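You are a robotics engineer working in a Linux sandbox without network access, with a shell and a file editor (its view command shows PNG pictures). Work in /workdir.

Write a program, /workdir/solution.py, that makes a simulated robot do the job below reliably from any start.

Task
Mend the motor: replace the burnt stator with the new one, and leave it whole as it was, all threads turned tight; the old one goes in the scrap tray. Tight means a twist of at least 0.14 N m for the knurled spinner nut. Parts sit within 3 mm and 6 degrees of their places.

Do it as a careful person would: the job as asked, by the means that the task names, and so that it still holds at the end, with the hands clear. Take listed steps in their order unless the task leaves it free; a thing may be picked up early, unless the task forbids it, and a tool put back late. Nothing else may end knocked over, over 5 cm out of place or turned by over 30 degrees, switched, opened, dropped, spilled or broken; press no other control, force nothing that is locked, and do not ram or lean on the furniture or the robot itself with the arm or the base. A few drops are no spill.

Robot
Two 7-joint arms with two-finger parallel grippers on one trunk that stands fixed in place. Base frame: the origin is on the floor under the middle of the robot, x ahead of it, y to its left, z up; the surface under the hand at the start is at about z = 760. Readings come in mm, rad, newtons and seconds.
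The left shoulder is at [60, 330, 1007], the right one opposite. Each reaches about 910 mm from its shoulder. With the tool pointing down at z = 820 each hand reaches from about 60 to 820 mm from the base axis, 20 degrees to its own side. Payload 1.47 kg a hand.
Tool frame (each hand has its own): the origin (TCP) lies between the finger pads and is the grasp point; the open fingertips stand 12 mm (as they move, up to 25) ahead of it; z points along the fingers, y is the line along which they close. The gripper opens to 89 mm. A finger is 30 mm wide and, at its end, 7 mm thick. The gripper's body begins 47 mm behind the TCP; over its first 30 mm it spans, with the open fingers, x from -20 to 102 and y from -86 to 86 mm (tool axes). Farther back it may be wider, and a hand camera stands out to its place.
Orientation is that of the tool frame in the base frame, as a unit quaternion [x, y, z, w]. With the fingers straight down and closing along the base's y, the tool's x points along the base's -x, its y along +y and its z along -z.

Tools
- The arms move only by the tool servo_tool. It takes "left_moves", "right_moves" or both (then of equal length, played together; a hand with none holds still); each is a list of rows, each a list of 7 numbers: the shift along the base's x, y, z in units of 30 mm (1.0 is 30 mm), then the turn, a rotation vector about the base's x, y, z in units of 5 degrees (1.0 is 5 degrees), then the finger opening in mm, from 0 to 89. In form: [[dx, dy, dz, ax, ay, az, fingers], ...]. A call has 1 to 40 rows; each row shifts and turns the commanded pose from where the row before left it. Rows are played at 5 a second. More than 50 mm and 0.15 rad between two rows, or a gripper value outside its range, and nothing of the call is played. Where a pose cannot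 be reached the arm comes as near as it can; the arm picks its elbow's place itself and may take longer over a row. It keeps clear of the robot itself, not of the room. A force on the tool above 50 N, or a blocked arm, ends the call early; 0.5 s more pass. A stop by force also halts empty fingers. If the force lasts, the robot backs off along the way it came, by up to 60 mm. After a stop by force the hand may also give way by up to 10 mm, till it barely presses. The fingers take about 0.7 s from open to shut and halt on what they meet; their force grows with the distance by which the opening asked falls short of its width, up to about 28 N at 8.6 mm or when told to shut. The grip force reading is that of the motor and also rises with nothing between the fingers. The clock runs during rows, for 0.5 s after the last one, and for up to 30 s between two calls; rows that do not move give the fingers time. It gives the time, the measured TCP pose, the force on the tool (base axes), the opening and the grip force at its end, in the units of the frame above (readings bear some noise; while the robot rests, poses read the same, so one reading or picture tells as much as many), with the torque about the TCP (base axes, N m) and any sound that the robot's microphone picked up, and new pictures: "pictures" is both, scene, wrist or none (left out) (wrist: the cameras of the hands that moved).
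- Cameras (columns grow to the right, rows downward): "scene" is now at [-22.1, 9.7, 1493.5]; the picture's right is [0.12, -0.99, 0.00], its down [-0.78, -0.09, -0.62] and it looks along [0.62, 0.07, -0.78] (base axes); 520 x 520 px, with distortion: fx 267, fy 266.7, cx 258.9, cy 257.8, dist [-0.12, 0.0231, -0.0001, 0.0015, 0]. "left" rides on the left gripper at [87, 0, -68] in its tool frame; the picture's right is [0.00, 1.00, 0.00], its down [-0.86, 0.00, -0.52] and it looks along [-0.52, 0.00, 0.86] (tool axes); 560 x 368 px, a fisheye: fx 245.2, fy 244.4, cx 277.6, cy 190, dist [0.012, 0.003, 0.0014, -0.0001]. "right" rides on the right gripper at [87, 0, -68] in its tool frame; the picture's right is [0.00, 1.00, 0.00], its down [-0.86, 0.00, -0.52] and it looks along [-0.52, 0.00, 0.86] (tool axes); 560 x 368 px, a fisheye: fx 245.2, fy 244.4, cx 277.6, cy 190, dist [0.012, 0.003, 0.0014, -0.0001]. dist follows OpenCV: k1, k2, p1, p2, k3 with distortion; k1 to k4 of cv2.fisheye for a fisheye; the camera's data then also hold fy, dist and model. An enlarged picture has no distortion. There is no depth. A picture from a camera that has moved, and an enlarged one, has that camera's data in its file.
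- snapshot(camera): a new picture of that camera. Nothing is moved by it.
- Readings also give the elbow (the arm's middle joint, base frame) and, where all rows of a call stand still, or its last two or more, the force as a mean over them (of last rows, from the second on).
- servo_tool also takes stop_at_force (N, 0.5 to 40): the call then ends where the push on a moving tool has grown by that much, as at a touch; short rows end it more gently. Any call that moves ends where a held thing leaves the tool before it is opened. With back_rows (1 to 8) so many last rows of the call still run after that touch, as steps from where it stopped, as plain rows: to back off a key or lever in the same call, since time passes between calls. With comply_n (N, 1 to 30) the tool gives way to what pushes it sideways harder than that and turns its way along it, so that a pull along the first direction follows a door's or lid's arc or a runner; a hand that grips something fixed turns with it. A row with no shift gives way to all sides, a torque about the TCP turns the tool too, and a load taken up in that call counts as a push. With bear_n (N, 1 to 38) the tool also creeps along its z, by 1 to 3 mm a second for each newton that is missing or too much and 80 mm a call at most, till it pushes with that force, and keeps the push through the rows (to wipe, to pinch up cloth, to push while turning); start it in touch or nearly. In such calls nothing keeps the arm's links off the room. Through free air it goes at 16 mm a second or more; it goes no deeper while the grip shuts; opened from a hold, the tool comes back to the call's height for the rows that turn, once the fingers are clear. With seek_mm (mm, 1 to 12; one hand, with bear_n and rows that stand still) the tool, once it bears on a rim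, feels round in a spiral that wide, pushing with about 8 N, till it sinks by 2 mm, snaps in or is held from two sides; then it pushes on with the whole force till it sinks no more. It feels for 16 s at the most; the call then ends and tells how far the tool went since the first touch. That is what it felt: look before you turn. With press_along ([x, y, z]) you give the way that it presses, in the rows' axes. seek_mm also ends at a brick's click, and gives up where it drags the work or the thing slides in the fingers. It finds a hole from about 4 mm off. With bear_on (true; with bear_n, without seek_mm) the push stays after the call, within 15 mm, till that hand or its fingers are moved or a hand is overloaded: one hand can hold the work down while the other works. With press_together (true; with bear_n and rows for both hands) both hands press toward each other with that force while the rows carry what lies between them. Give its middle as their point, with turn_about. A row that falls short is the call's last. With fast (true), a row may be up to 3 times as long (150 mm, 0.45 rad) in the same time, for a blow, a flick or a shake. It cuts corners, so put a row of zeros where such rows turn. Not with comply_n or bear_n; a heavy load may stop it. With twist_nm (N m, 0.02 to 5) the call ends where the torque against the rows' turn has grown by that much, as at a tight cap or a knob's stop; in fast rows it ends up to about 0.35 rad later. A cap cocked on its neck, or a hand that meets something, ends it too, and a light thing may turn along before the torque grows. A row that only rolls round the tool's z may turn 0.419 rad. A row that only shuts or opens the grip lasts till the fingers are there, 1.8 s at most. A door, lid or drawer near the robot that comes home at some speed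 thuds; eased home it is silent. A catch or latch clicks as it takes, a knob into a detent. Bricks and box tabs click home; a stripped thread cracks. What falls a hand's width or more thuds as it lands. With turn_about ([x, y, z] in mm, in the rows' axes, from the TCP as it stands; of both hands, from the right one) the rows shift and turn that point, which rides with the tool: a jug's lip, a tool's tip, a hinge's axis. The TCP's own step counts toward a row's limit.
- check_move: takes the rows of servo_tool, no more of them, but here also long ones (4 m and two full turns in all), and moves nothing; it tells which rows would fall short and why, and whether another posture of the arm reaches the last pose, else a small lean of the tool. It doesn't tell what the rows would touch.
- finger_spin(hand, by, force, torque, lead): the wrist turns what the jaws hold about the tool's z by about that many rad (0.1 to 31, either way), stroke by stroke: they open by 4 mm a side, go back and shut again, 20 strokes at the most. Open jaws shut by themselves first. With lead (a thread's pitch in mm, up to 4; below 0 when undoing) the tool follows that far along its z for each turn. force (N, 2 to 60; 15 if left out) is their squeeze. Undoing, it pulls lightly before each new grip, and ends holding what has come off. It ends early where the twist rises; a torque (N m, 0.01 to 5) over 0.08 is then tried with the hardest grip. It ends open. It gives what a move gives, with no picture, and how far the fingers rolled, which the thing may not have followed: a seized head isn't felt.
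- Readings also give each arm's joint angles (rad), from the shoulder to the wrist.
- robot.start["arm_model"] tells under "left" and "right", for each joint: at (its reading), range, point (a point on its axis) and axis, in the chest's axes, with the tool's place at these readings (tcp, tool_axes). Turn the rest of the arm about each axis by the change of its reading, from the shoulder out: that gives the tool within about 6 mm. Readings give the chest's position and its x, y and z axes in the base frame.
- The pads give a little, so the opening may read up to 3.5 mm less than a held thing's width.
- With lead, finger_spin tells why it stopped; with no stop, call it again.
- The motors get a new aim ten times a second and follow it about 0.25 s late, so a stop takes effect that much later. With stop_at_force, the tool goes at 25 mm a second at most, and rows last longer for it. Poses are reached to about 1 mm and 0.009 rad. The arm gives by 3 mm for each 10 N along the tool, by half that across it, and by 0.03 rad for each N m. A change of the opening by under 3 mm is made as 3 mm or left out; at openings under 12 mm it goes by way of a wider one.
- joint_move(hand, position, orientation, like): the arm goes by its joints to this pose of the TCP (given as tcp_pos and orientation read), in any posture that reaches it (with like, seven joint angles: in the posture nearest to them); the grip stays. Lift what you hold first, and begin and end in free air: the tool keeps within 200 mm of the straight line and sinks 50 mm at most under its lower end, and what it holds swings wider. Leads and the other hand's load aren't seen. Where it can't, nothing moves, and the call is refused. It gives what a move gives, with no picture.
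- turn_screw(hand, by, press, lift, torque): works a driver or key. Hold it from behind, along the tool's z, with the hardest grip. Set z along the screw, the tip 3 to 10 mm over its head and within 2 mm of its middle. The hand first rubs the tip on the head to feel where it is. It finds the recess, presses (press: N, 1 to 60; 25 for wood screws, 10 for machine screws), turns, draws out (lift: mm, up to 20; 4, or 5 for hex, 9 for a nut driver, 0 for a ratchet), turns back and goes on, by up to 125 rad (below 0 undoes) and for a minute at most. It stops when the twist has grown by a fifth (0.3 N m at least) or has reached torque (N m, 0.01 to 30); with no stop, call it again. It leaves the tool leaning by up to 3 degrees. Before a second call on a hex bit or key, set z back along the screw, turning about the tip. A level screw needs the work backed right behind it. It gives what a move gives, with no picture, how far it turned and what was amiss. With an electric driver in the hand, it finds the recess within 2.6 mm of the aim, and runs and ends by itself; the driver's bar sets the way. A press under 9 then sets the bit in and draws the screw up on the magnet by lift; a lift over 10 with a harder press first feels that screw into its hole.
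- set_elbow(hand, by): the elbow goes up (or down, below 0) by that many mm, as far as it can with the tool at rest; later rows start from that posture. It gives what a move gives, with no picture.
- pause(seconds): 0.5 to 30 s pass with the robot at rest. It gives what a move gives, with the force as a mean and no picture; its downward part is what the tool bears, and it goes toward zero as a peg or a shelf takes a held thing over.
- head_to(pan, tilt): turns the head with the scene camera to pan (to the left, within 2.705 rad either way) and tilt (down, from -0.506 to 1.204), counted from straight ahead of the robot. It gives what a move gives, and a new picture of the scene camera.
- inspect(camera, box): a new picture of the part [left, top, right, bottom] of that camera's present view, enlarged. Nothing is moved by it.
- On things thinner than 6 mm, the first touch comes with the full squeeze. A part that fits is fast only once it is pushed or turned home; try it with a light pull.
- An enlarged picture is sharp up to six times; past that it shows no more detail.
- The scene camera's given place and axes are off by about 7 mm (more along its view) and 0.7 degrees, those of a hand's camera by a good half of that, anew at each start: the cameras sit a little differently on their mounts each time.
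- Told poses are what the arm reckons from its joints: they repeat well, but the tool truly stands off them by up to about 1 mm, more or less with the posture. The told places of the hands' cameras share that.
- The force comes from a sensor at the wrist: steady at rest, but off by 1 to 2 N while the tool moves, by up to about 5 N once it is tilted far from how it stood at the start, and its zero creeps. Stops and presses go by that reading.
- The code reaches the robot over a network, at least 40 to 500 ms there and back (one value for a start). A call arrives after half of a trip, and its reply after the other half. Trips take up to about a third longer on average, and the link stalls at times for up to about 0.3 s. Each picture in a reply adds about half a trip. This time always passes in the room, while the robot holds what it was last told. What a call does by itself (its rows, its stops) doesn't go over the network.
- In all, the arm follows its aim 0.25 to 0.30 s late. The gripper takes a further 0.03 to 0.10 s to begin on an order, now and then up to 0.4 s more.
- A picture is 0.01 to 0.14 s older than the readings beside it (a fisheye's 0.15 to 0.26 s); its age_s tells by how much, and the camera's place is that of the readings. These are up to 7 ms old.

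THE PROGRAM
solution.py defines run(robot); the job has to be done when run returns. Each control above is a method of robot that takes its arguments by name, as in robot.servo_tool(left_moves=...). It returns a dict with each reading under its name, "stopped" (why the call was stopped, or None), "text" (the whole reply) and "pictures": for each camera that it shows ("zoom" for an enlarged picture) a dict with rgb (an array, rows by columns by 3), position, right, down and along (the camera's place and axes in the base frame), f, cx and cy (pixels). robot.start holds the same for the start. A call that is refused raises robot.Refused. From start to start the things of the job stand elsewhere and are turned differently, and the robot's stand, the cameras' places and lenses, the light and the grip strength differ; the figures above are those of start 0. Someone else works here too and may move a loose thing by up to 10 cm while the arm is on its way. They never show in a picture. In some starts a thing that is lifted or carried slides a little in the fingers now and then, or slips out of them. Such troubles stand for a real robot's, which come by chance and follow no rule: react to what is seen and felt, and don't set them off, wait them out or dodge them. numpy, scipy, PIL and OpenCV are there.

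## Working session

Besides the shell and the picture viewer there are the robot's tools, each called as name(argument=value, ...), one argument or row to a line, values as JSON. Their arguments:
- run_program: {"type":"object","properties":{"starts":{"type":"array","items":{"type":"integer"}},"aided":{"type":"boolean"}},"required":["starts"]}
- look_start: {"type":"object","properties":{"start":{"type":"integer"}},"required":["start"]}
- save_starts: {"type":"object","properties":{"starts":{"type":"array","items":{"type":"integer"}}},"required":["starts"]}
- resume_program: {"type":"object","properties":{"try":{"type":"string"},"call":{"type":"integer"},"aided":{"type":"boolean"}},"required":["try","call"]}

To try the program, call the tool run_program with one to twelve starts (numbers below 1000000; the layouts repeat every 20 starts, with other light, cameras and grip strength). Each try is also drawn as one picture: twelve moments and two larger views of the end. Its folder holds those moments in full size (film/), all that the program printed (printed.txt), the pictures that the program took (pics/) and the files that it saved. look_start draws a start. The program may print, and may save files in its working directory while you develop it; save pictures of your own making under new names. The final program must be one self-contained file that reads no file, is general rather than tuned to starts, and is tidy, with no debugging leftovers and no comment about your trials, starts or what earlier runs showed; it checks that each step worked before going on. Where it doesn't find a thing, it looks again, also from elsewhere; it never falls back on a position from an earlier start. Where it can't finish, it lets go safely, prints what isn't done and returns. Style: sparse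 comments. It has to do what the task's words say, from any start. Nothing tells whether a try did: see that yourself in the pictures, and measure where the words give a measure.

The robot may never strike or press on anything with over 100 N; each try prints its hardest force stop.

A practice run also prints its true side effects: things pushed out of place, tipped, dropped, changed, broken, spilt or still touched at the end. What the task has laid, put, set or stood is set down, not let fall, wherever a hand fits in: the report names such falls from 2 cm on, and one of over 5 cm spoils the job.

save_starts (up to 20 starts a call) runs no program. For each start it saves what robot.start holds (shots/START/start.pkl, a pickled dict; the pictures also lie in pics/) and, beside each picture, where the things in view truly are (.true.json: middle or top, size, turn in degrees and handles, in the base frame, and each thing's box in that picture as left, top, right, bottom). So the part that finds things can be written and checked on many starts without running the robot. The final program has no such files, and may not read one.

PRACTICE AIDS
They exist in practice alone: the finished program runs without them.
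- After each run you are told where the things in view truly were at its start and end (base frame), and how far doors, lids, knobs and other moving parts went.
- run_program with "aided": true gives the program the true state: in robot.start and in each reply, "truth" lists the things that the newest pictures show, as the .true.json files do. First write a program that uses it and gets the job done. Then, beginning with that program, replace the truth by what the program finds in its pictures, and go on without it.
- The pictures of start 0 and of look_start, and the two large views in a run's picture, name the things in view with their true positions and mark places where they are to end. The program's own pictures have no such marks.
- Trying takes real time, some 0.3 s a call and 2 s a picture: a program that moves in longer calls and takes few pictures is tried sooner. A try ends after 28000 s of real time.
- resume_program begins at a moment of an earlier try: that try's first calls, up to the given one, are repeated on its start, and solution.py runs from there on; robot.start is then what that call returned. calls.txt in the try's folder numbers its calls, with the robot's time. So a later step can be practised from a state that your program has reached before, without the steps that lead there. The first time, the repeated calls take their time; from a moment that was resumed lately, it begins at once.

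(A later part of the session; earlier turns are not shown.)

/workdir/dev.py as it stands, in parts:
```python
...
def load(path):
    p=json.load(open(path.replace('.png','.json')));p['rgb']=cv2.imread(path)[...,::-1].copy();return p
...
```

```bash
cd /workdir && cat src/f_bench.py
```

```text
# ---------------------------------------------------------------- knowing the bench

WORK_YAW = 270


class Bench:
    """Finds the stand, the tray and the parts, and keeps track of them."""

    def __init__(self, robot):
        self.robot, self.left, self.right = robot, Arm(robot, 'left'), Arm(robot, 'right')
        self.parts = self.nut, self.washer, self.propeller, self.bell, self.burnt, self.new = make_parts()
        self.level, self.centre, self.yaw = 760.0 - TABLE, None, 0.0
        self.tray, self.tray_yaw, self.blocked = None, 0.0, []

    def place(self, x=0.0, y=0.0, height=0.0):
        return at(self.centre, self.level) + turn(self.yaw).apply([x, y, height])

    def local(self, points):
        return turn(-self.yaw).apply(points - self.place())

    def move(self, arm, point, yaw, opening=None):
        arm.travel(point, yaw, self.level + TRAVEL, opening)

    def park(self, arm):
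        if not arm.parked:
            point = np.array([330.0, 450.0 * arm.sign, self.level + 310])
            self.move(arm, point, arm.yaw + arm.swing(point) + np.clip(arm.wrist, -130, 130) - arm.wrist)
            arm.parked = True

    def use(self, arm):
        """Clears the other arm away and makes sure that this arm's camera is calibrated."""
        self.park(self.right if arm is self.left else self.left)
        if not arm.calibrated:
            shots = self.view_screws(arm, ((90, 225), (130, 165), (180, 200), (110, 190)), 2)
            if not shots:
                raise Trouble(f'the {arm.side} camera could not be calibrated')
        return arm

    def arm_for(self, point, wish):
        other = self.right if wish is self.left else self.left
        z = self.level + TRAVEL
        return other if other.reaches(point, z) and not wish.reaches(point, z) else wish

    def sightings_of_motor(self):
        for camera in ('left', 'scene', 'right'):
            yield from blue_on_board(View(self.robot.start['pictures'][camera]), self.level)[:1]
        self.park(self.left)
        for pan in (0.15, 0.6, -0.4):
            yield from blue_on_board(View(self.robot.head_to(pan=pan, tilt=0.85)['pictures']['scene']), self.level)

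    def find_stand(self):
        """Finds the stand, and with its screws and a touch of the nut calibrates the left camera."""
        arm = self.left
        self.park(self.right)
        for self.centre in self.sightings_of_motor():
            self.yaw, arm.mount = 0.0, np.zeros(6)
            shots = self.view_screws(arm, ((90, 230), (180, 170), (WORK_YAW, TRAVEL), (225, 200), (135, 180)), 3)
            if shots:
                break
        else:
            raise Trouble('the thrust stand was not found')
        self.level = self.feel_nut() - NUT_TOP
        self.adjust(arm, shots)
        for part in self.parts[:5]:
            part.mounted, part.middle = True, self.place(height=part.seat + part.height / 2)
        self.propeller.read_yaw(shots[-1][0])
        self.propeller.home_yaw = self.propeller.yaw

    def view_screws(self, arm, poses, needed):
        shots = []
        for k, (yaw, height) in enumerate(poses):
            self.move(arm, arm.nearest(self.place(height=height)), yaw, 80)
            view = arm.look(self.place(height=SCREW_TOP), 90 if shots else 110)
            screws = find_screws(view, self.place(height=SCREW_TOP), self.yaw, 35)
            if len(screws) >= 3 and self.adjust(arm, shots + [(view, screws)]):
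                shots.append((view, screws))
            if len(shots) == needed:
                arm.calibrated = True
                return shots
            if k == 1 and not shots and arm is self.left:
                break
        return None

    def adjust(self, arm, shots):
        """Fits the camera's mount, and for the left arm also the stand's place, to the screws that were seen."""
        start = np.array([0, 0, 0, 0, 0, 0, *self.centre[:2], self.yaw])
        spread = np.array([5, 5, 5, 0.006, 0.006, 0.006] + [100 if arm is self.left else 0.05] * 3)

        def misses(x):
            screws = at(x[6:8], self.level + SCREW_TOP) + turn(x[8]).apply(CORNERS * [*SCREWS, 0])
            rows = []
            for view, seen in shots:
                view.place(x[:6])
                rows += [(view.project(screws[k]) - uv) / view.scale(screws[k]) for k, uv in seen]
            return np.append(rows, 0.15 * (x - start) / spread)

        result = least_squares(misses, start, loss='soft_l1', f_scale=0.3, x_scale=np.minimum(spread, 5))
        if abs(misses(result.x)[:-9]).max() > 0.8:
            return False
        arm.mount = result.x[:6]
        if arm is self.left:
            self.centre, self.yaw = result.x[6:8], result.x[8]
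        return True

    def feel_nut(self):
        """The height of the nut's top, felt with shut fingers."""
        arm, top = self.left, self.place(height=NUT_TOP + tip_reach(0))
        self.move(arm, top + 16 * UP, WORK_YAW)
        arm.grip(0)
        resting = arm.force[2]
        for _ in range(4):
            if not arm.go(top - 12 * UP, step=2, stop_at_force=3):
                break
            arm.play(arm.leg(-1.5 * UP))
            if arm.force[2] > resting + 1.5:
                height = arm.pos[2] - tip_reach(0)
                arm.go(top + 16 * UP, pointing_down(WORK_YAW))
                return height
        raise Trouble('the spinner nut is not where it belongs')

    def floor(self, point):
        """The height of what a thing at that point would rest on."""
        local = abs(self.local(at(point, 0))[:2])
        if self.tray is not None and self.in_tray(point):
            return TRAY_FLOOR
        return PLATE_TOP if (local < PLATE).all() else 0 if (local < BOARD).all() else TABLE

    def in_tray(self, point, margin=0.0):
        return (abs(turn(-self.tray_yaw).apply(point - self.tray)[:2]) + margin < TRAY).all()

    def obstacles(self, but):
        """Points on the tops of the things that stand on the board."""
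        stand = np.vstack([lattice(PLATE, 8).reshape(-1, 3) + PLATE_TOP * UP, circle(25, 52, 16),
                           circle(10, 25, 8) + [0, -50, 0], circle(4, SHAFT_TIP + 2, 8)])
        points = [turn(self.yaw).apply(stand) + self.place()] + self.blocked
        if self.tray is not None:
            tray = lattice(1, 1 / 8).reshape(-1, 3)
            tray[:, 2] = np.where(abs(tray).max(1) > 0.9, TRAY_RIM + 2, TRAY_FLOOR)
            points.append(turn(self.tray_yaw).apply(tray * [*TRAY, 1]) + self.tray)
        for part in self.parts:
            if part is not but and (part.placed or part.mounted):
                points.append(part.footprint(part.yaw) + part.middle + part.height / 2 * UP)
        return np.vstack(points)

    def best_yaw(self, arm, part, middle, axis, opening, yaws=None):
        """The way to face a part that leaves the hand most room and keeps it off what stands behind the board."""
        tcp = middle + axis * (tip_reach(2 * part.radius) + part.hold - part.height / 2)
        points, blocks, scores = self.obstacles(part) - tcp, hand_blocks(opening), []
        yaws = np.arange(0, 360, 10.0) if yaws is None else yaws
        outline = [(x, y * s, 0) for b in blocks for x in b[:2] for y, s in ((b[3], 1), (b[3], -1))]
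        for yaw in yaws:
            rot = upright(axis) * pointing_down(yaw)
            x, y, z = rot.inv().apply(points).T[:, :, None]
            dx = np.maximum(blocks[:, 0] - x, x - blocks[:, 1])
            dy = np.maximum(blocks[:, 2] - abs(y), abs(y) - blocks[:, 3])
            room = np.where(z < blocks[:, 4], np.maximum(dx, dy), 99).min()
            overhang = self.local(tcp + rot.apply(outline))[:, 0].max() - BOARD[0] - 12
            strain = abs(arm.wrist_at(tcp, yaw)) - 145
            scores.append(min(room, 10) - 0.15 * max(overhang, 0) - 2 * max(strain, 0)
                          - 0.012 * abs(wrap(yaw - WORK_YAW)) - 0.003 * abs(wrap(yaw - arm.yaw)))
        return yaws[int(np.argmax(scores))]

    def free_spot(self, part, wish, arms):
        """A clear place on the board, near `wish`, that these arms reach."""
        footprint = part.footprint(self.yaw + 90)
        half = np.array(BOARD) - abs(part.footprint(90)).max(0)[:2] - 6
        spots = turn(self.yaw).apply(lattice(half, 5).reshape(-1, 3)) + self.place()
        for arm in arms:
            spots = spots[arm.reaches(spots, self.level + TRAVEL + 20)]
        if not len(spots):
            raise Trouble(f'there is no place for the {part.name}')
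        room = cKDTree(self.obstacles(part)[:, :2]).query((spots[:, None] + footprint)[..., :2])[0].min(1)
        behind = np.maximum(self.local(spots)[:, 0] - 35, 0)
        return spots[np.argmax(np.minimum(room, 28) - 0.06 * apart(spots, wish) - 0.2 * behind)]

    def viewpoints(self, first, arms):
        """Pictures from above: of the given place, then of the whole board, from two sides each."""
        along = sorted((self.place(0, y) for y in (-250, -85, 85, 250)), key=lambda p: apart(p, first))
        for place, yaw in [(first, 270), (first, 90)] + [(p, yaw) for yaw in (270, 90) for p in along]:
            arm = self.arm_for(place, arms[0]) if len(arms) > 1 else arms[0]
            point = arm.nearest(at(place, self.level + TRAVEL + 15))
            if abs(arm.wrist_at(point, yaw)) > 150:
                yaw += 40 if yaw == 90 else -40
            self.move(self.use(arm), point, yaw, None if arm.held else 89)
            yield at(place, self.level), arm.look(at(place, self.level), 150)

    def find_tray(self, arms):
        first = self.place(0, -190) if self.tray is None else self.tray
        for place, view in self.viewpoints(first, arms):
            found = find_tray(view, place, self.level)
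            if found:
                self.tray, self.tray_yaw = found
                return view
        raise Trouble('the scrap tray was not found')

    def spot(self, part, view, place):
        """Where a part seems to be in a picture from far above, or None."""
        tiles = lattice(150, 50).reshape(-1, 3) + at(place, self.level)
        tiles = tiles[view.sees(view.project(tiles), -30) & (abs(self.local(tiles)[:, :2]) < np.add(BOARD, 55)).all(1)]
        poses = [(at(tile, self.level + self.floor(tile) + part.height / 2), UP) for tile in tiles]
        taken = [p.middle for p in self.parts if p is not part and (p.placed or p.mounted)]
        if poses:
            fits = search(view, part, poses, lattice(25, 1.6).reshape(-1, 3), 1.6, 6, slack=(3, 3, 1), reaches=(2.5, 1.5))
            for quality, middle, _ in fits:
                if quality > 0.22 and all(apart(middle, p) > 12 for p in taken):
                    return middle
        return None

    def candidates(self, part, wish):
        if part.placed:
            yield part.middle
        first = self.place(0, -130) if part.middle is None else part.middle
        for place, view in self.viewpoints(first, (wish, self.left, self.right)):
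            middle = self.spot(part, view, place)
            if middle is not None:
                yield middle

    def examine(self, arm, part):
        """Measures a loose part from close above. False if it is not there."""
        view = arm.look(part.middle, 62 if part is self.propeller else part.radius + 24)
        shifts = lattice(18, 1.2).reshape(-1, 3)
        quality, middle, axis = search(view, part, [(part.middle, part.axis)], shifts, 1.2, slack=3, lean=4)[0]
        if quality < 0.55 or slant(axis) > 3:
            leans = [unit(UP + d) for d in np.vstack([circle(0.2, 0, 6), circle(0.42, 0, 10)])]
            poses = [(part.middle + z * UP, lean) for lean in leans for z in (-5, 4)]
            leaning = search(view, part, poses, lattice(18, 1.5).reshape(-1, 3), 1.5, 5, slack=4, lean=8,
                             reaches=(2.5, 1.6, 1.2, 0.8, 0.4))[0]
            if leaning[0] > quality + 0.03:
                quality, middle, axis = leaning
        if quality < 0.4:
            return False
        floors = {self.floor(middle + d) for d in circle(0.5 * part.radius, 0, 4)}
        z = min((self.level + f + part.height / 2 for f in floors), key=lambda z: abs(z - middle[2]))
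        if slant(axis) < 6 and abs(z - middle[2]) < 5:
            start = view.eye + (middle - view.eye) * (z - view.eye[2]) / (middle[2] - view.eye[2])
            middle, axis, _ = fit(view, part.shape, start, UP, (3, 3, 0.01))
        part.middle, part.axis, part.placed = middle, axis, True
        part.read_yaw(view)
        return True

    def on_shaft(self, part):
        """Looks at the motor and notes where the shaft is. Returns how far above its seat the part sits, or None."""
        arm, seated = self.left, part.seat + part.height / 2
        self.move(self.use(arm), self.place(height=TRAVEL), WORK_YAW, 2 * part.radius + 16)
        view = arm.look(self.place(height=max(seated + 8, 78)), 62 if part is self.propeller else 40)
        if part is not self.nut:
            tip = self.place(height=SHAFT_TIP - SHAFT.height / 2)
            quality, tip, _ = search(view, SHAFT, [(tip, UP)], lattice(3, 0.5).reshape(-1, 3), 0.5, slack=(2, 2, 0.01))[0]
            if quality > 0.4:
                self.centre = tip[:2]
        heights = np.arange(0, SHAFT_TIP - part.seat + 1, 0.8)[:, None] * UP
        quality, middle, _ = search(view, part, [(self.place(height=seated), UP)], heights, 1.0, slack=(0.1, 0.1, 2))[0]
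        part.mounted = quality > 0.33 and apart(middle, self.centre) < 2
        if not part.mounted:
            return None
        lift = middle[2] - self.level - seated
        part.middle, part.axis, part.placed = self.place(height=seated + (lift if lift > 1.3 else 0)), UP, False
        part.read_yaw(view)
        if part.home_yaw is None and part is not self.new:
            part.home_yaw = part.yaw
        return lift

    def locate(self, part, wish):
        """Brings a hand over a part, facing it as it will grip it. Returns that arm."""
        if not part.placed and part.middle is not None and apart(part.middle, self.centre) < 15:
            if self.on_shaft(part) is not None:
                return self.left
        opening = 2 * part.radius + 16
        for part.middle in self.candidates(part, wish):
            if not part.placed:
                part.axis = UP
            arm, faced = None, None
            for _ in range(4):
                last, arm = arm, self.arm_for(part.middle, wish)
                yaws = part.yaw + np.array([0, 180]) if part is self.propeller and (part.placed or last) else None
                yaw = self.best_yaw(arm, part, part.middle, part.axis, opening, yaws)
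                if arm is last and abs(wrap(yaw - faced)) < 11 and apart(arm.p, part.middle) < 10:
                    arm.facing = yaw
                    return arm
                height = part.middle[2] + tip_reach(opening) + (48 if part.placed else 70)
                near_stand = apart(part.middle, self.centre) < 125 and not part.placed
                hover = arm.nearest(at(part.middle, self.level + TRAVEL if near_stand else height))
                self.move(self.use(arm), hover, yaw, opening)
                faced = yaw
                if not self.examine(arm, part):
                    break
            part.placed = False
        raise Trouble(f'the {part.name} was not found')
```

```bash
cd /workdir && cat src/g_job.py dbg.py dev.py mont.py
```

```text
# ---------------------------------------------------------------- the job

class Job(Bench):
    def take(self, part, arm):
        """Gets a part into this arm's hand, by way of the other hand if need be."""
        while arm.held is not part:
            hand = self.left if self.left.held is part else self.right if self.right.held is part else None
            if hand is None:
                self.grasp(self.locate(part, arm), part)
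            else:
                self.put(hand, self.free_spot(part, self.place(-60, -130), (self.left, self.right)))

    def grasp(self, arm, part):
        rot = upright(part.axis) * pointing_down(WORK_YAW if part.mounted else arm.facing)
        if part.mounted and part is self.propeller:
            rot = pointing_down(WORK_YAW + wrap(part.yaw - WORK_YAW, 180))
        tcp = part.middle + part.axis * (tip_reach(2 * part.radius) + part.hold - part.height / 2)
        above = tcp + part.axis * (part.height - part.hold + 12)
        arm.go(above, rot)
        if arm.lower(tcp, rot, near=3) < 0.4 * part.height:
            arm.grip(0)
        if abs(arm.width - 2 * part.radius) > 2.5:
            arm.grip(2 * part.radius + 16)
            arm.go(above, rot, step=15)
            part.placed = False
            raise Setback(f'the {part.name} was missed')
        self.hold(arm, part)
        if part.mounted:
            self.draw_off(part)
        else:
            arm.go(arm.p + 20 * UP, step=10)

    def hold(self, arm, part):
        arm.held, arm.twist, part.placed = part, part.yaw - arm.yaw, False
        arm.offset = arm.rot.inv().apply(part.middle - arm.pos) * [1, 0, 1]
        arm.held_axis = arm.rot.inv().apply(part.axis)

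    def draw_off(self, part):
        arm, part.mounted = self.left, False
        clear = self.level + SHAFT_TIP + 12 + part.height / 2 + arm.offset[2]
        for _ in range(6):
            if not arm.go(at(arm.p, clear), step=5, stop_at_force=6):
                return
            arm.play(arm.leg(0.15 * arm.force * [1, 1, 0]))
        raise Trouble(f'the {part.name} is stuck on the shaft')

    def put(self, arm, spot, margin=12):
        """Sets the held part down with its foot at `spot`."""
        part, middle = arm.held, spot + arm.held.height / 2 * UP
        yaws = self.yaw + np.array([90, 270]) - arm.twist if part is self.propeller else None
        yaw = self.best_yaw(arm, part, middle, UP, 2 * part.radius + margin, yaws)
        tcp = middle - pointing_down(yaw).apply(arm.offset)
        self.move(arm, tcp + 34 * UP, yaw)
        if arm.lower(tcp, pointing_down(yaw), beyond=12, near=2) > 9:
            self.blocked.append(circle(30, 25, 12) + spot)
            arm.go(tcp + 40 * UP)
            raise Setback(f'something lies where the {part.name} was to go')
        arm.drop().middle[2] = middle[2]
        arm.play(arm.leg(opening=2 * part.radius + margin) * 2 + arm.leg(36 * UP, opening=2 * part.radius + margin, step=18))

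    def set_aside(self, part):
        wishes = {self.nut: (-55, 150), self.washer: (-55, 205), self.propeller: (35, 210), self.bell: (-50, 275)}
        self.take(part, self.left)
        self.put(self.left, self.free_spot(part, self.place(*wishes.get(part, (-50, 275))), (self.left,)))

    def scrap(self, part):
        if not (self.left.held or self.right.held):
            view = self.find_tray((self.left,))
            if self.new.middle is None:
                self.new.middle = self.spot(self.new, view, self.place(0, -130))
                self.new.placed = self.new.middle is not None
        arm = self.arm_for(self.tray, self.left)
        self.take(part, arm)
        self.find_tray((arm,))
        spot = arm.nearest(self.tray + TRAVEL * UP)
        if apart(spot, self.tray) > 8:
            raise Setback('the scrap tray has been moved')
        self.put(arm, at(spot, self.level + TRAY_FLOOR), margin=8)
        self.find_tray((arm,))
        arm.go(arm.p - 60 * UP)
        if not (self.examine(arm, part) and self.in_tray(part.middle, 15)):
            raise Setback('the burnt stator is not in the tray')

    def present(self, part):
        """Brings a part over the shaft and sees how it sits in the fingers. Returns the orientation that rights it."""
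        arm = self.left
        for regrips in range(3):
            self.take(part, arm)
            yaw = WORK_YAW + (wrap(part.home_yaw - arm.twist - WORK_YAW, part.period) if part.period else 0)
            self.move(self.use(arm), self.place(height=TRAVEL), yaw)
            if self.regard(arm) or regrips == 2:
                break
            self.set_aside(part)
        return upright(pointing_down(yaw).apply(arm.held_axis)).inv() * pointing_down(yaw)

    def regard(self, arm):
        """Measures the held part. False if it has slid so far that it had better be gripped anew."""
        part = arm.held
        middle, axis = arm.pos + arm.rot.apply(arm.offset), arm.rot.apply(arm.held_axis)
        view = arm.look(middle, part.radius + 18)
        shifts = arm.rot.apply([(x, 0, z) for x in np.arange(-12, 12.1, 0.6) for z in (-5, 0, 5)])
        free = search(view, part, [(middle, axis)], shifts, 1.0, slack=4, lean=5, reaches=(2.5, 1.6, 0.8, 0.4))[0]
        firm = search(view, part, [(middle, axis)], np.zeros((1, 3)), 1.0, slack=(2, 2, 0.05), lean=0.1)[0]
        quality, found, axis = firm if apart(firm[1], middle) < 1.2 and firm[0] > 0.85 * free[0] else free
        if quality < 0.3:
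            return False
        arm.offset, arm.held_axis = arm.rot.inv().apply(found - arm.pos), arm.rot.inv().apply(axis)
        return np.linalg.norm(found - middle) < 3.5 and slant(-arm.held_axis) < 3.5

    def thread(self, part, rot, foot, near):
        """Feeds the held part down the shaft till its foot is at that height. Returns what is left of the way."""
        arm = self.left
        target = self.place(height=foot + part.height / 2) - rot.apply(arm.offset)
        arm.go(target + (SHAFT_TIP + 7 - foot) * UP, rot, step=20)
        last, tries = np.inf, 0
        for _ in range(12):
            arm.lower(target, rot, beyond=1.5, near=99, force=4)
            gap = arm.pos[2] - target[2]
            tries, last = (tries + 1 if last - gap < 1 else 0), gap
            if gap < near or tries == 5:
                break
            arm.go(at(target, arm.p[2]), rot)
            arm.wiggle(0.9 + 0.55 * tries)
            if arm.pos[2] - target[2] < gap - 1:
                target[:2] += 0.12 * arm.force[:2]
        return gap

    def mount(self, part):
        arm = self.left
        self.new.home_yaw = self.burnt.home_yaw
        gap = self.thread(part, self.present(part), part.seat, 0.9)
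        if part.seat + gap > SHAFT_TIP - 6:
            arm.go(arm.p + 15 * UP, step=8)
            self.set_aside(part)
            raise Setback(f'the {part.name} did not go onto the shaft')
        arm.drop().placed = False
        opening = 2 * part.radius + 14
        arm.play(arm.leg(opening=opening) * 2 + arm.leg(UP * (self.level + TRAVEL - arm.p[2]), opening=opening, step=20))
        lift = self.on_shaft(part)
        if lift is None or lift > 1.3:
            raise Setback(f'the {part.name} is not on its seat')
        if part.period and abs(wrap(part.yaw - part.home_yaw, part.period)) > 4.5:
            raise Setback(f'the {part.name} is turned')

    def regrip_nut(self, wrist, foot):
        """Opens, winds the wrist to that angle and grips the nut again. Returns the resting force and torque."""
        arm, opening = self.left, 36
        tcp = self.place(height=foot + self.nut.hold + tip_reach(24))
        if arm.opening < opening:
            arm.grip(opening)
        rows = arm.leg(at(tcp, arm.p[2]) - arm.p, arm.spin_to(pointing_down(arm.yaw)))
        arm.play(rows + [[0, 0, 0, 0, 0, row[5], opening] for row in arm.roll(wrist - arm.wrist)])
        arm.go(tcp, step=5, stop_at_force=6)
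        resting = arm.force[2], arm.torque
        arm.grip(0)
        if abs(arm.width - 23.5) > 2.5:
            arm.grip(opening)
            raise Setback('the spinner nut was missed')
        return resting

    def unscrew(self, nut):
        arm, foot = self.left, nut.seat
        self.move(arm, self.place(height=TRAVEL), WORK_YAW, 36)
        for _ in range(16):
            resting, _ = self.regrip_nut(-WIND, foot)
            arm.play(arm.leg(2 * UP) + arm.roll(WIND - arm.wrist))
            foot = min(foot + 0.85, SHAFT_TIP - 4)
            if arm.force[2] > resting - 2:
                arm.play(arm.leg(1.5 * UP))
                if arm.force[2] > resting - 2 and not arm.go(arm.p + 8 * UP, step=2, stop_at_force=4):
                    nut.middle = arm.pos - (tip_reach(24) + nut.hold - nut.height / 2) * UP
                    nut.mounted = False
                    return self.hold(arm, nut)
        raise Trouble('the spinner nut does not come off')

    def start_thread(self, nut):
        """Sets the nut on the shaft and gives it a first turn, which a light pull must show to have caught."""
        arm = self.left
        rot = self.present(nut)
        arm.play(arm.roll(WIND - arm.wrist))
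        rot = turn(arm.yaw - heading(rot.apply([-1, 0, 0]))) * rot
        resting = arm.force[2]
        for _ in range(2):
            if self.thread(nut, rot, SHAFT_TIP - 4, 1.8) > 3:
                break
            arm.play(arm.leg(-1.6 * UP))
            arm.play(arm.orbit(-WIND - arm.wrist, -0.5), twist_nm=0.12)
            for _ in range(4):
                arm.play(arm.leg(1.0 * UP))
                if arm.force[2] < resting - 2.5:
                    arm.drop().placed, nut.mounted = False, True
                    return
            arm.go(arm.p + 8 * UP, step=2, stop_at_force=4)
            arm.play(arm.roll(WIND - arm.wrist))
        arm.go(arm.p + 12 * UP, step=4, stop_at_force=6)
        self.set_aside(nut)
        raise Setback('the spinner nut did not catch its thread')

    def tighten(self, resting):
        """Turns on in small steps. Returns the highest torque felt."""
        arm, most = self.left, 0.0
        for step in range(12):
            if most > 0.25 or arm.wrist < -168 or (step > 3 and most < 0.07):
                break
            arm.play(arm.roll(-3))
            most = max(most, arm.torque - resting)
        return most

    def screw_on(self, nut):
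        arm = self.left
        if not nut.mounted:
            self.start_thread(nut)
        foot, most = SHAFT_TIP - 5, 0.0
        for _ in range(14):
            _, resting = self.regrip_nut(WIND, foot)
            foot = max(foot - 0.85, nut.seat)
            if arm.play(arm.leg(-1.2 * UP) + arm.roll(-WIND - arm.wrist), twist_nm=0.12):
                most = self.tighten(resting)
                if most > 0.19:
                    break
        arm.play(arm.leg(opening=36) * 2 + arm.leg(UP * (self.level + TRAVEL - arm.p[2]), opening=36, step=20))
        if most <= 0.19:
            raise Trouble('the spinner nut did not come tight')
        if abs(self.feel_nut() - self.level - NUT_TOP) > 1.5:
            raise Trouble('the spinner nut is tight but not home')

    def steps(self):
        off, on = (self.nut, self.washer, self.propeller, self.bell), (self.new, self.bell, self.propeller, self.washer)
        return ([('find the stand', self.find_stand), ('undo the nut', lambda: self.unscrew(self.nut))]
                + [(f'take off the {p.name}', lambda p=p: self.set_aside(p)) for p in off]
                + [('scrap the burnt stator', lambda: self.scrap(self.burnt))]
                + [(f'fit the {p.name}', lambda p=p: self.mount(p)) for p in on]
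                + [('screw the nut tight', lambda: self.screw_on(self.nut))])

    def persist(self, step):
        for _ in range(10):
            try:
                return step()
            except Setback as setback:
                print('Again:', setback)
        raise Trouble('too many setbacks')

    def stand_back(self):
        for arm in (self.left, self.right):
            try:
                if arm.held:
                    self.put(arm, self.free_spot(arm.held, arm.p, (arm,)))
            except (Setback, Trouble, self.robot.Refused):
                print(f'The {arm.side} hand could not set its part down')
            try:
                if not arm.held and arm.opening < 30:
                    arm.grip(40)
                self.park(arm)
            except (Setback, self.robot.Refused):
                print(f'The {arm.side} hand could not stand back')


def run(robot):
    job = Job(robot)
    steps = job.steps()
    try:
        while steps:
            job.persist(steps[0][1])
            steps.pop(0)
    except (Trouble, robot.Refused) as trouble:
        print(f'Stopped: {trouble}. Not done: {", ".join(name for name, _ in steps)}')
    job.stand_back()
    if not steps:
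        print('The motor is mended')


import functools, sys, traceback
np.set_printoptions(suppress=True, precision=1, linewidth=200)
class G: t=0; n=0; truth={}; job=None; depth=0; fresh=[]
NAMES={'spinner nut':'knurled spinner nut','drive washer':'red drive washer','propeller':'long carbon propeller','bell':'motor bell','burnt stator':'burnt stator','new stator':'new stator'}
LOG=open('log.txt','w')
def log(*a): print('%6.1f #%d'%(G.t,G.n),' '*G.depth,*a,file=LOG,flush=True)
class Spy:
    def __init__(s,r): s.r=r; s.start=r.start; s.Refused=r.Refused
    def __getattr__(s,n):
        f=getattr(s.r,n)
        def g(**k):
            o=f(**k);G.n+=1;G.t=o.get('t',G.t)
            if o.get('pictures') and o.get('truth'): G.truth={t['name']:t for t in o['truth'] if 'centre' in t}
            if o.get('stopped') and 'asked' not in o['stopped']: log('!! STOP',o['stopped'][:170])
            if o.get('sound') or 'hear' in o.get('text','') or 'sound' in o.get('text',''): log('!! SOUND',[l for l in o['text'].split('\n') if 'sound' in l or 'hear' in l])
            return o
        return g
def short(v):
    if isinstance(v,Part): return v.name.split()[-1] if 'stator' not in v.name else v.name.split()[0]
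    if isinstance(v,Arm): return v.side[0].upper()
    if isinstance(v,(float,np.floating)): return '%.2f'%v
    if isinstance(v,np.ndarray): return str(np.round(v,1))
    if isinstance(v,(tuple,list)) and len(v)<4: return '('+','.join(short(x) for x in v)+')'
    if isinstance(v,(int,bool,str,np.bool_)) or v is None: return str(v)[:20]
    return '_'
def tr(part):
    t=G.truth.get(NAMES.get(part.name)); return t and (t['centre'],t['yaw'],t.get('tilt'))
def watch(cls,name,after=None,enter=False):
    f=getattr(cls,name)
    @functools.wraps(f)
    def g(s,*a,**k):
        if enter: log('>',name,*[short(x) for x in a])
        G.depth+=1
        try: o=f(s,*a,**k)
        finally: G.depth-=1
        if after: log(name,*[short(x) for x in a if isinstance(x,(Part,Arm))],'->',short(o),*after(s,*a))
        return o
    setattr(cls,name,g)
_search=search
def search(view,part,poses,*a,**k):
    o=_search(view,part,poses,*a,**k);q,m,ax=o[0]
    log('  search',short(part),len(poses),'q %.2f'%q,m,'d',(m-poses[0][0]) if len(poses)==1 else '','tilt %.1f'%slant(ax));return o
for n in ('set_aside','scrap','mount','unscrew','screw_on','start_thread','put'): watch(Job,n,enter=True)
watch(Bench,'adjust',lambda s,a,sh:(len(sh),[len(x[1]) for x in sh],a.mount[:3],np.degrees(a.mount[3:])*10,np.round(s.centre,2),'%.2f'%s.yaw))
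watch(Bench,'feel_nut',lambda s:())
watch(Bench,'find_tray',lambda s,a:(s.tray,s.tray_yaw,G.truth.get('scrap tray',{}).get('centre')))
watch(Bench,'examine',lambda s,a,p:(p.middle,'yaw %.1f'%p.yaw,'tilt %.1f'%slant(p.axis),'T',tr(p)))
watch(Bench,'on_shaft',lambda s,p:(np.round(s.centre,2),'yaw %.1f'%p.yaw,'T',tr(p)))
watch(Bench,'spot',lambda s,p,*a:('T',tr(p)))
watch(Job,'grasp',lambda s,a,p:('w',a.width,'yaw %.0f'%a.yaw,'off',a.offset))
watch(Job,'regard',lambda s,a:(a.offset,'tilt %.1f'%slant(-a.held_axis),'w',a.width,'pos',a.pos,'T',tr(a.held)))
watch(Job,'regrip_nut',lambda s,*a:(s.left.pos,s.left.force,s.left.width))
watch(Job,'thread',lambda s,*a:(s.left.pos,s.left.force))
watch(Job,'tighten',lambda s,*a:())
watch(Arm,'lower',lambda s,*a:(s.pos,s.force))
watch(Arm,'wiggle',lambda s,r:(r,s.pos,s.force))
_print=print
def persist(self,step):
    for _ in range(10):
        try: return step()
        except Setback as e: log('!! AGAIN',e);_print('%.0f'%G.t,'Again:',e)
    raise Trouble('too many setbacks')
Job.persist=persist
_run=run
def run(robot):
    try: _run(Spy(robot))
    except Exception: log(traceback.format_exc());raise
import json,glob,pickle,os,sys
for f in sorted(glob.glob('/workdir/src/*.py')): exec(compile(open(f).read(),f,'exec'))
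np.set_printoptions(suppress=True,precision=2,linewidth=200)
def load(path):
    p=json.load(open(path.replace('.png','.json')));p['rgb']=cv2.imread(path)[...,::-1].copy();return p
def truth(s):
    T={}
    for c in ['scene','left','right']:
        for t in json.load(open(f'/workdir/shots/{s}/pics/000_{c}.true.json'))['things']:
            if 'centre' in t: T[t['name']]=t
    return T
def montage(ims,cols,cell,out='/workdir/tmp/m.png',names=None):
    o=[]
    for i,im in enumerate(ims):
        s=cell/max(im.shape[:2]);im=cv2.resize(im,None,fx=s,fy=s,interpolation=cv2.INTER_AREA if s<1 else cv2.INTER_CUBIC)
        c=np.zeros((cell,cell,3),np.uint8);c[:im.shape[0],:im.shape[1]]=im[:cell,:cell]
        if names: cv2.putText(c,str(names[i]),(3,14),0,0.45,(255,255,0),1)
        o.append(c)
    while len(o)%cols: o.append(np.zeros_like(o[0]))
    cv2.imwrite(out,np.vstack([np.hstack(o[i:i+cols]) for i in range(0,len(o),cols)])[...,::-1])
def overlay(v,shape,m,a,zoom=None,col=(0,255,0)):
    im=v.rgb.copy();P,T=shape.edges(v.eye,m,a);uv=v.project(P)
    c=v.project(m);h=int(v.scale(m)*(shape.radius+8))
    M=np.array([[1,0,-(c[0]-h)],[0,1,-(c[1]-h)]],float)*(190/h)
    im=cv2.warpAffine(im,M,(380,380),flags=cv2.INTER_CUBIC)
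    if zoom: im=(255*(im/255.)**zoom).astype(np.uint8)
    for u in uv@M[:,:2].T+M[:,2]: cv2.circle(im,(int(u[0]*16),int(u[1]*16)),12,col,-1,cv2.LINE_AA,4)
    return im
import sys,cv2,numpy as np
# mont.py out cols cell files...
out,cols,cell=sys.argv[1],int(sys.argv[2]),int(sys.argv[3]);ims=[]
for f in sys.argv[4:]:
    im=cv2.imread(f);s=cell/max(im.shape[:2]);im=cv2.resize(im,None,fx=s,fy=s,interpolation=cv2.INTER_AREA if s<1 else cv2.INTER_CUBIC)
    c=np.zeros((cell,cell,3),np.uint8);c[:im.shape[0],:im.shape[1]]=im[:cell,:cell]
    cv2.putText(c,f.split('/')[-1][:-4],(3,14),0,0.5,(0,255,255),1);ims.append(c)
while len(ims)%cols: ims.append(np.zeros_like(ims[0]))
cv2.imwrite(out,np.vstack([np.hstack(ims[i:i+cols]) for i in range(0,len(ims),cols)]))
```

```bash
cd /workdir && ls runs/015_start0 runs/015_start0/pics runs/015_start6/pics; for s in 0 2 6; do echo == $s; cat runs/015_start$s/log.txt | cut -c1-220; done
```

```text
runs/015_start0:
calls.txt
film
film.png
log.txt
pics
printed.txt
solution.py

runs/015_start0/pics:
000_left.json
000_left.png
000_right.json
000_right.png
000_scene.json
000_scene.png
005_zoom.json
005_zoom.png
009_zoom.json
009_zoom.png
012_zoom.json
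012_zoom.png
016_zoom.json
016_zoom.png
019_zoom.json
019_zoom.png
023_zoom.json
023_zoom.png
026_zoom.json
026_zoom.png
030_zoom.json
030_zoom.png
033_zoom.json
033_zoom.png
037_zoom.json
037_zoom.png
040_zoom.json
040_zoom.png
044_zoom.json
044_zoom.png
047_zoom.json
047_zoom.png
051_zoom.json
051_zoom.png
054_zoom.json
054_zoom.png
057_scene.json
057_scene.png
060_zoom.json
060_zoom.png
064_zoom.json
064_zoom.png
068_zoom.json
068_zoom.png
071_zoom.json
071_zoom.png
075_zoom.json
075_zoom.png
079_zoom.json
079_zoom.png
082_zoom.json
082_zoom.png
083_scene.json
083_scene.png
087_zoom.json
087_zoom.png
090_zoom.json
090_zoom.png
094_zoom.json
094_zoom.png
097_zoom.json
097_zoom.png
101_zoom.json
101_zoom.png
105_zoom.json
105_zoom.png
108_zoom.json
108_zoom.png
109_scene.json
109_scene.png
112_zoom.json
112_zoom.png
116_zoom.json
116_zoom.png
119_zoom.json
119_zoom.png
123_zoom.json
123_zoom.png
126_zoom.json
126_zoom.png
129_zoom.json
129_zoom.png
133_zoom.json
133_zoom.png

runs/015_start6/pics:
000_left.json
000_left.png
000_right.json
000_right.png
000_scene.json
000_scene.png
005_zoom.json
005_zoom.png
009_zoom.json
009_zoom.png
012_zoom.json
012_zoom.png
016_zoom.json
016_zoom.png
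084_zoom.json
084_zoom.png
099_zoom.json
099_zoom.png
102_zoom.json
102_zoom.png
106_zoom.json
106_zoom.png
109_zoom.json
109_zoom.png
113_zoom.json
113_zoom.png
116_zoom.json
116_zoom.png
120_zoom.json
120_zoom.png
124_zoom.json
124_zoom.png
128_zoom.json
128_zoom.png
133_zoom.json
133_zoom.png
136_zoom.json
136_zoom.png
140_zoom.json
140_zoom.png
145_zoom.json
145_zoom.png
149_zoom.json
149_zoom.png
153_zoom.json
153_zoom.png
157_zoom.json
157_zoom.png
162_zoom.json
162_zoom.png
165_zoom.json
165_zoom.png
169_zoom.json
169_zoom.png
173_zoom.json
173_zoom.png
178_zoom.json
178_zoom.png
183_zoom.json
183_zoom.png
== 0
   8.2 #4  adjust L -> True 1 [4] [ 0.  -4.   7.8] [0.3 0.2 0.1] [554.5 149.5] 0.30
  15.4 #10  adjust L -> True 2 [4, 4] [-1.7 -7.8  5.4] [2.2 0.5 0.5] [556. 144.] 0.24
  24.2 #19  adjust L -> True 1 [4] [ 0.1 -4.   7.8] [0.3 0.5 0.3] [554.2 149.7] 0.29
  30.8 #25  adjust L -> True 2 [4, 4] [-1.4 -7.9  5.2] [2.2 0.2 0.2] [555.9 144.1] 0.24
  39.7 #34  adjust L -> True 1 [4] [ 0.  -3.9  7.6] [1.  0.1 0.1] [554.3 149.2] 0.32
  46.1 #40  adjust L -> True 2 [4, 4] [-1.7 -7.5  5.2] [2.7 0.4 0.4] [555.8 144.1] 0.24
  62.1 #51  adjust L -> True 1 [4] [ 0.1 -3.9  7.7] [0.6 0.7 0.4] [554.2 149.5] 0.29
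  69.3 #57  adjust L -> True 2 [4, 4] [-1.6 -7.8  5.2] [2.2 0.5 0.5] [555.9 144.1] 0.25
  90.2 #73  adjust L -> True 1 [4] [ 0.1 -4.   7.6] [-0.1  0.5  0.3] [554.1 150.1] 0.29
  97.4 #79  adjust L -> True 2 [4, 4] [-1.2 -8.4  5. ] [ 1.3 -0.1  0.1] [555.7 144.2] 0.24
 118.6 #95  adjust L -> True 1 [4] [ 0.  -4.   7.9] [0.9 0.6 0.3] [554.1 149.3] 0.30
 125.8 #101  adjust L -> True 2 [4, 4] [-1.6 -7.6  5.5] [3.  0.3 0.3] [555.9 143.9] 0.24
== 2
   8.3 #4  adjust L -> True 1 [4] [ 0.  -2.5  4.4] [-0.6  1.   0.6] [658.4 247. ] 0.07
  14.6 #10  adjust L -> True 2 [4, 4] [ 0.3 -3.3  3.8] [-1.1  0.7  0.3] [658.4 246.4] 0.02
  24.4 #19  adjust L -> True 1 [4] [ 0.  -2.6  4.6] [0.2 0.8 0.5] [658.5 246.6] 0.05
  30.4 #25  adjust L -> True 2 [4, 4] [ 0.5 -3.2  4.1] [-0.7  0.6  0.3] [658.3 246.3] 0.00
  38.7 #34  adjust L -> True 1 [4] [ 0.  -2.6  4.5] [-0.3  0.6  0.4] [658.8 246.7] 0.09
  44.7 #40  adjust L -> True 2 [4, 4] [ 0.6 -3.2  4. ] [-1.   0.3  0.1] [658.4 246.3] 0.03
  60.1 #51  adjust L -> True 1 [4] [ 0.  -2.5  4.5] [-0.5  0.6  0.3] [658.6 246.9] 0.07
  67.0 #57  adjust L -> True 2 [4, 4] [ 0.4 -3.4  3.8] [-1.3  0.5  0.3] [658.2 246.4] 0.03
  86.6 #73  adjust L -> True 1 [4] [ 0.  -2.5  4.4] [-0.4  0.9  0.5] [658.5 247.1] 0.07
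  93.6 #79  adjust L -> True 2 [4, 4] [ 0.3 -3.2  4. ] [-0.8  0.7  0.4] [658.3 246.4] 0.02
 111.5 #95  adjust L -> True 1 [4] [ 0.  -2.5  4.4] [-0.1  0.8  0.5] [658.5 246.3] 0.07
 117.7 #101  adjust L -> True 2 [4, 4] [ 0.3 -3.1  4. ] [-1.   0.7  0.3] [658.3 246.2] 0.02
== 6
   8.0 #4  adjust L -> True 1 [4] [ 0.  -5.5 13.3] [1.1 0.6 0.3] [507.3  37.4] 0.18
  17.0 #10  adjust L -> True 2 [4, 4] [-0.1  0.5 16.8] [0.4 1.2 0.7] [507.1  44.6] 0.14
  20.5 #13  adjust L -> True 3 [4, 4, 3] [-0.5 -0.5 16.8] [-1.7  2.   0.8] [507.   44.8] 0.16
  29.5 #18  feel_nut -> 890.98
  29.5 #18  adjust L -> True 3 [4, 4, 3] [-0.5 -0.5 16.8] [-1.7  2.   0.8] [507.   44.8] 0.16
  29.5 #18  > unscrew nut
  38.5 #22   regrip_nut -> (0.00,-0.01) [506.6  45.4 889.6] [-0.2  1.7  0.6] 23.7
  50.2 #27   regrip_nut -> (0.70,0.01) [506.6  45.1 891. ] [-0.1  2.   1.1] 23.9
  61.7 #32   regrip_nut -> (0.30,-0.01) [506.5  45.2 891.3] [-0.1  1.1  0.6] 23.7
  73.2 #37   regrip_nut -> (0.30,-0.01) [507.4  45.  892. ] [-0.4  1.7  0.7] 23.9
  84.8 #42   regrip_nut -> (0.60,0.00) [506.8  45.  893.2] [-0.5  1.4  0.6] 23.7
  96.4 #47   regrip_nut -> (0.50,0.00) [506.8  45.2 894.1] [-0.4  1.4  1.1] 23.9
 108.2 #52   regrip_nut -> (0.30,-0.01) [507.1  44.9 895.1] [-0.3  0.4  0.3] 23.7
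 115.0 #55  > set_aside nut
 115.0 #55   > put L [451.6 194.7 769. ]
 122.0 #58    lower -> -1.06 [451.7 194.6 794.6] [-0.2  0.2  0.3]
 123.9 #59  > set_aside washer
 128.5 #63      search shaft 1 q 0.59 [506.9  47.8 868. ] d [-0.1  3.  -0. ] tilt 0.0
 128.5 #63      search washer 1 q 0.35 [506.9  47.8 861. ] d [0. 0. 2.] tilt 0.0
 128.5 #63   on_shaft washer -> 2.04 [506.9  47.8] yaw 0.0 T ([507.0, 45.0, 859.0], -90.0, 0)
 132.5 #65    lower -> -0.84 [506.6  48.2 882.3] [-0.4  0.3  0.5]
 136.1 #67   grasp L washer -> None w 22.1 yaw -90 off [-0.3  0.  21.8]
 136.1 #67   > put L [451.3 252.6 769. ]
 143.0 #70    lower -> 1.74 [450.1 253.2 796.5] [-0.6  0.1  1. ]
 144.9 #71  > set_aside propeller
 149.7 #75      search shaft 1 q 0.53 [506.9  48.2 868. ] d [-0.   0.4 -0. ] tilt 0.0
 149.7 #75      search propeller 1 q 0.25 [506.9  48.2 850.1] d [0.  0.  0.6] tilt 0.0
 149.7 #75   on_shaft propeller -> None [506.9  48.2] yaw 90.4 T ([507.0, 45.0, 849.0], -90.0, 0)
 153.4 #78      search propeller 47 q 0.32 [522.2   2.6 784.7] d  tilt 0.0
 153.4 #78   spot propeller -> [522.2   2.6 784.7] T ([507.0, 45.0, 849.0], -90.0, 0)
 158.7 #81      search propeller 1 q 0.19 [514.2 -13.3 784.6] d [ -7.9 -15.9  -0.1] tilt 0.5
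 158.7 #81      search propeller 32 q 0.25 [511.7 -11.9 779.2] d  tilt 17.9
 158.7 #81   examine L propeller -> False [522.2   2.6 784.7] yaw 90.4 tilt 0.0 T ([507.0, 45.0, 849.0], -90.0, 0)
 162.7 #84      search propeller 47 q 0.29 [522.1  85.7 784.4] d  tilt 0.0
 162.7 #84   spot propeller -> [522.1  85.7 784.4] T ([507.0, 45.0, 849.0], -90.0, 0)
 168.3 #87      search propeller 1 q 0.15 [540.2 101.9 784.4] d [18.1 16.2  0.1] tilt 0.3
 168.3 #87      search propeller 32 q 0.21 [517.7  67.3 788.6] d  tilt 22.7
 168.3 #87   examine L propeller -> False [522.1  85.7 784.4] yaw 90.4 tilt 0.0 T ([507.0, 45.0, 849.0], -90.0, 0)
 172.2 #90      search propeller 47 q 0.35 [ 424.6 -158.5  765.2] d  tilt 0.0
 172.2 #90   spot propeller -> [ 424.6 -158.5  765.2] T ([507.0, 45.0, 849.0], -90.0, 0)
 177.2 #93      search propeller 1 q 0.26 [ 420.9 -154.6  765.1] d [-3.7  3.8 -0.2] tilt 0.5
 177.2 #93      search propeller 32 q 0.35 [ 412.3 -174.1  769.8] d  tilt 15.4
 177.2 #93   examine L propeller -> False [ 424.6 -158.5  765.2] yaw 90.4 tilt 0.0 T ([507.0, 45.0, 849.0], -90.0, 0)
 183.3 #97      search propeller 47 q 0.32 [490.9 -26.3 784.3] d  tilt 0.0
 183.3 #97   spot propeller -> [490.9 -26.3 784.3] T ([507.0, 45.0, 849.0], -90.0, 0)
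 187.8 #100      search propeller 1 q 0.22 [471.8  -9.3 784. ] d [-19.1  17.   -0.3] tilt 1.3
 187.8 #100      search propeller 32 q 0.24 [474.2  -8.4 787.7] d  tilt 13.2
 187.8 #100   examine L propeller -> False [490.9 -26.3 784.3] yaw 90.4 tilt 0.0 T ([507.0, 45.0, 849.0], -90.0, 0)
 200.2 #104   adjust R -> True 1 [4] [0.9 0.1 7.8] [-0.5 -1.3  1.8] [506.9  48.2] 0.16
 204.6 #107   adjust R -> True 2 [4, 3] [-7.5 -1.9  7.3] [-4.2 13.4  9.7] [506.9  48.2] 0.16
 210.9 #110      search propeller 41 q 0.26 [ 426.6 -174.4  773.9] d  tilt 0.0
 210.9 #110   spot propeller -> [ 426.6 -174.4  773.9] T ([507.0, 45.0, 849.0], -90.0, 0)
 221.7 #114      search propeller 1 q 0.28 [ 409.3 -169.2  774.5] d [-17.3   5.2   0.6] tilt 0.7
 221.7 #114      search propeller 32 q 0.34 [ 410.9 -167.6  778.1] d  tilt 12.9
 221.7 #114   examine L propeller -> False [ 426.6 -174.4  773.9] yaw 90.4 tilt 0.0 T ([507.0, 45.0, 849.0], -90.0, 0)
 228.6 #118      search propeller 42 q 0.31 [454.  199.5 774.6] d  tilt 0.0
 228.6 #118   spot propeller -> [333.5 151.7 765.8] T ([507.0, 45.0, 849.0], -90.0, 0)
 233.7 #121      search propeller 1 q 0.19 [351.4 134.9 766.1] d [ 17.9 -16.8   0.3] tilt 1.5
 233.7 #121      search propeller 32 q 0.25 [351.4 136.1 769.1] d  tilt 18.5
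 233.7 #121   examine L propeller -> False [333.5 151.7 765.8] yaw 90.4 tilt 0.0 T ([507.0, 45.0, 849.0], -90.0, 0)
 241.9 #125      search propeller 47 q 0.33 [487.8  90.5 784.4] d  tilt 0.0
 241.9 #125   spot propeller -> [487.8  90.5 784.4] T ([507.0, 45.0, 849.0], -90.0, 0)
 248.9 #129      search propeller 1 q 0.20 [469.  104.1 784.4] d [-18.7  13.6   0. ] tilt 1.3
 248.9 #129      search propeller 32 q 0.32 [468.9 101.3 778.3] d  tilt 13.4
 248.9 #129   examine L propeller -> False [487.8  90.5 784.4] yaw 90.4 tilt 0.0 T ([507.0, 45.0, 849.0], -90.0, 0)
 254.3 #132      search propeller 47 q 0.25 [489.9  51.2 784.6] d  tilt 0.0
 254.3 #132   spot propeller -> [489.9  51.2 784.6] T ([507.0, 45.0, 849.0], -90.0, 0)
 260.0 #135      search propeller 1 q 0.20 [496.3  50.6 784.2] d [ 6.4 -0.6 -0.4] tilt 2.2
 260.0 #135      search propeller 32 q 0.24 [499.7  34.4 786.8] d  tilt 12.3
 260.0 #135   examine L propeller -> False [489.9  51.2 784.6] yaw 90.4 tilt 0.0 T ([507.0, 45.0, 849.0], -90.0, 0)
 271.0 #139      search propeller 41 q 0.29 [ 427.1 -159.8  773.9] d  tilt 0.0
 271.0 #139   spot propeller -> [ 427.1 -159.8  773.9] T ([507.0, 45.0, 849.0], -90.0, 0)
 281.6 #143      search propeller 1 q 0.30 [ 412.3 -172.1  773.8] d [-14.8 -12.2  -0.1] tilt 0.9
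 281.6 #143      search propeller 32 q 0.35 [ 412.8 -169.5  778. ] d  tilt 17.3
 281.6 #143   examine L propeller -> False [ 427.1 -159.8  773.9] yaw 90.4 tilt 0.0 T ([507.0, 45.0, 849.0], -90.0, 0)
 290.7 #147      search propeller 40 q 0.36 [452.9 195.  774.7] d  tilt 0.0
 290.7 #147   spot propeller -> None T ([507.0, 45.0, 849.0], -90.0, 0)
```

```bash
cd /workdir && rm -f tmp/m.png && python mont.py tmp/m.png 4 400 runs/015_start0/pics/{005,009,012,016}_zoom.png runs/015_start6/pics/{005,009,012,016}_zoom.png runs/015_start2/pics/{005,009,012,016}_zoom.png; head -30 runs/015_start6/calls.txt | cut -c1-200; cat runs/015_start6/pics/012_zoom.json; cat tmp/cal0.npy | strings | head -2; python -c "
import numpy as np;print(np.load('tmp/cal0.npy'))"
```

```text
1 3.1 s servo_tool
2 6.6 s servo_tool
3 8.0 s pause
4 8.4 s inspect
5 11.0 s servo_tool
6 12.4 s pause
7 12.7 s inspect
8 15.6 s servo_tool
9 17.0 s pause
10 17.4 s inspect
11 19.1 s servo_tool
12 20.5 s pause
13 20.9 s inspect
14 22.7 s servo_tool
15 24.4 s servo_tool
16 27.3 s servo_tool
17 28.4 s servo_tool
18 29.5 s servo_tool
19 31.2 s servo_tool
20 34.8 s servo_tool
21 37.2 s servo_tool
22 38.5 s servo_tool
23 42.5 s servo_tool
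24 43.8 s servo_tool
25 47.7 s servo_tool
26 48.8 s servo_tool
27 50.2 s servo_tool
28 54.1 s servo_tool
29 55.4 s servo_tool
30 59.2 s servo_tool
{"position": [508.0, 123.3, 994.8], "right": [1.0, 0.0, -0.0017], "down": [0.0009, -0.8577, 0.5141], "along": [-0.0015, -0.5141, -0.8577], "f": 566.3, "cx": 275.4, "cy": 381.5, "age_s": 0.184}[-1.00308225e+00 -7.55648641e+00 -4.24170437e-01  3.52147670e-03
 -1.36474374e-03  4.80547805e-03  5.55619216e+02  1.44167585e+02
  4.01099386e+01  5.75206154e+01  7.80000027e+02][ WARN:0@0.144] global loadsave.cpp:275 findDecoder imread_('runs/015_start2/pics/009_zoom.png'): can't open/read file: check file path/integrity
Traceback (most recent call last):
  File "/workdir/mont.py", line 5, in <module>
    im=cv2.imread(f);s=cell/max(im.shape[:2]);im=cv2.resize(im,None,fx=s,fy=s,interpolation=cv2.INTER_AREA if s<1 else cv2.INTER_CUBIC)
                                ^^^^^^^^
AttributeError: 'NoneType' object has no attribute 'shape'
bash: strings: command not found
```

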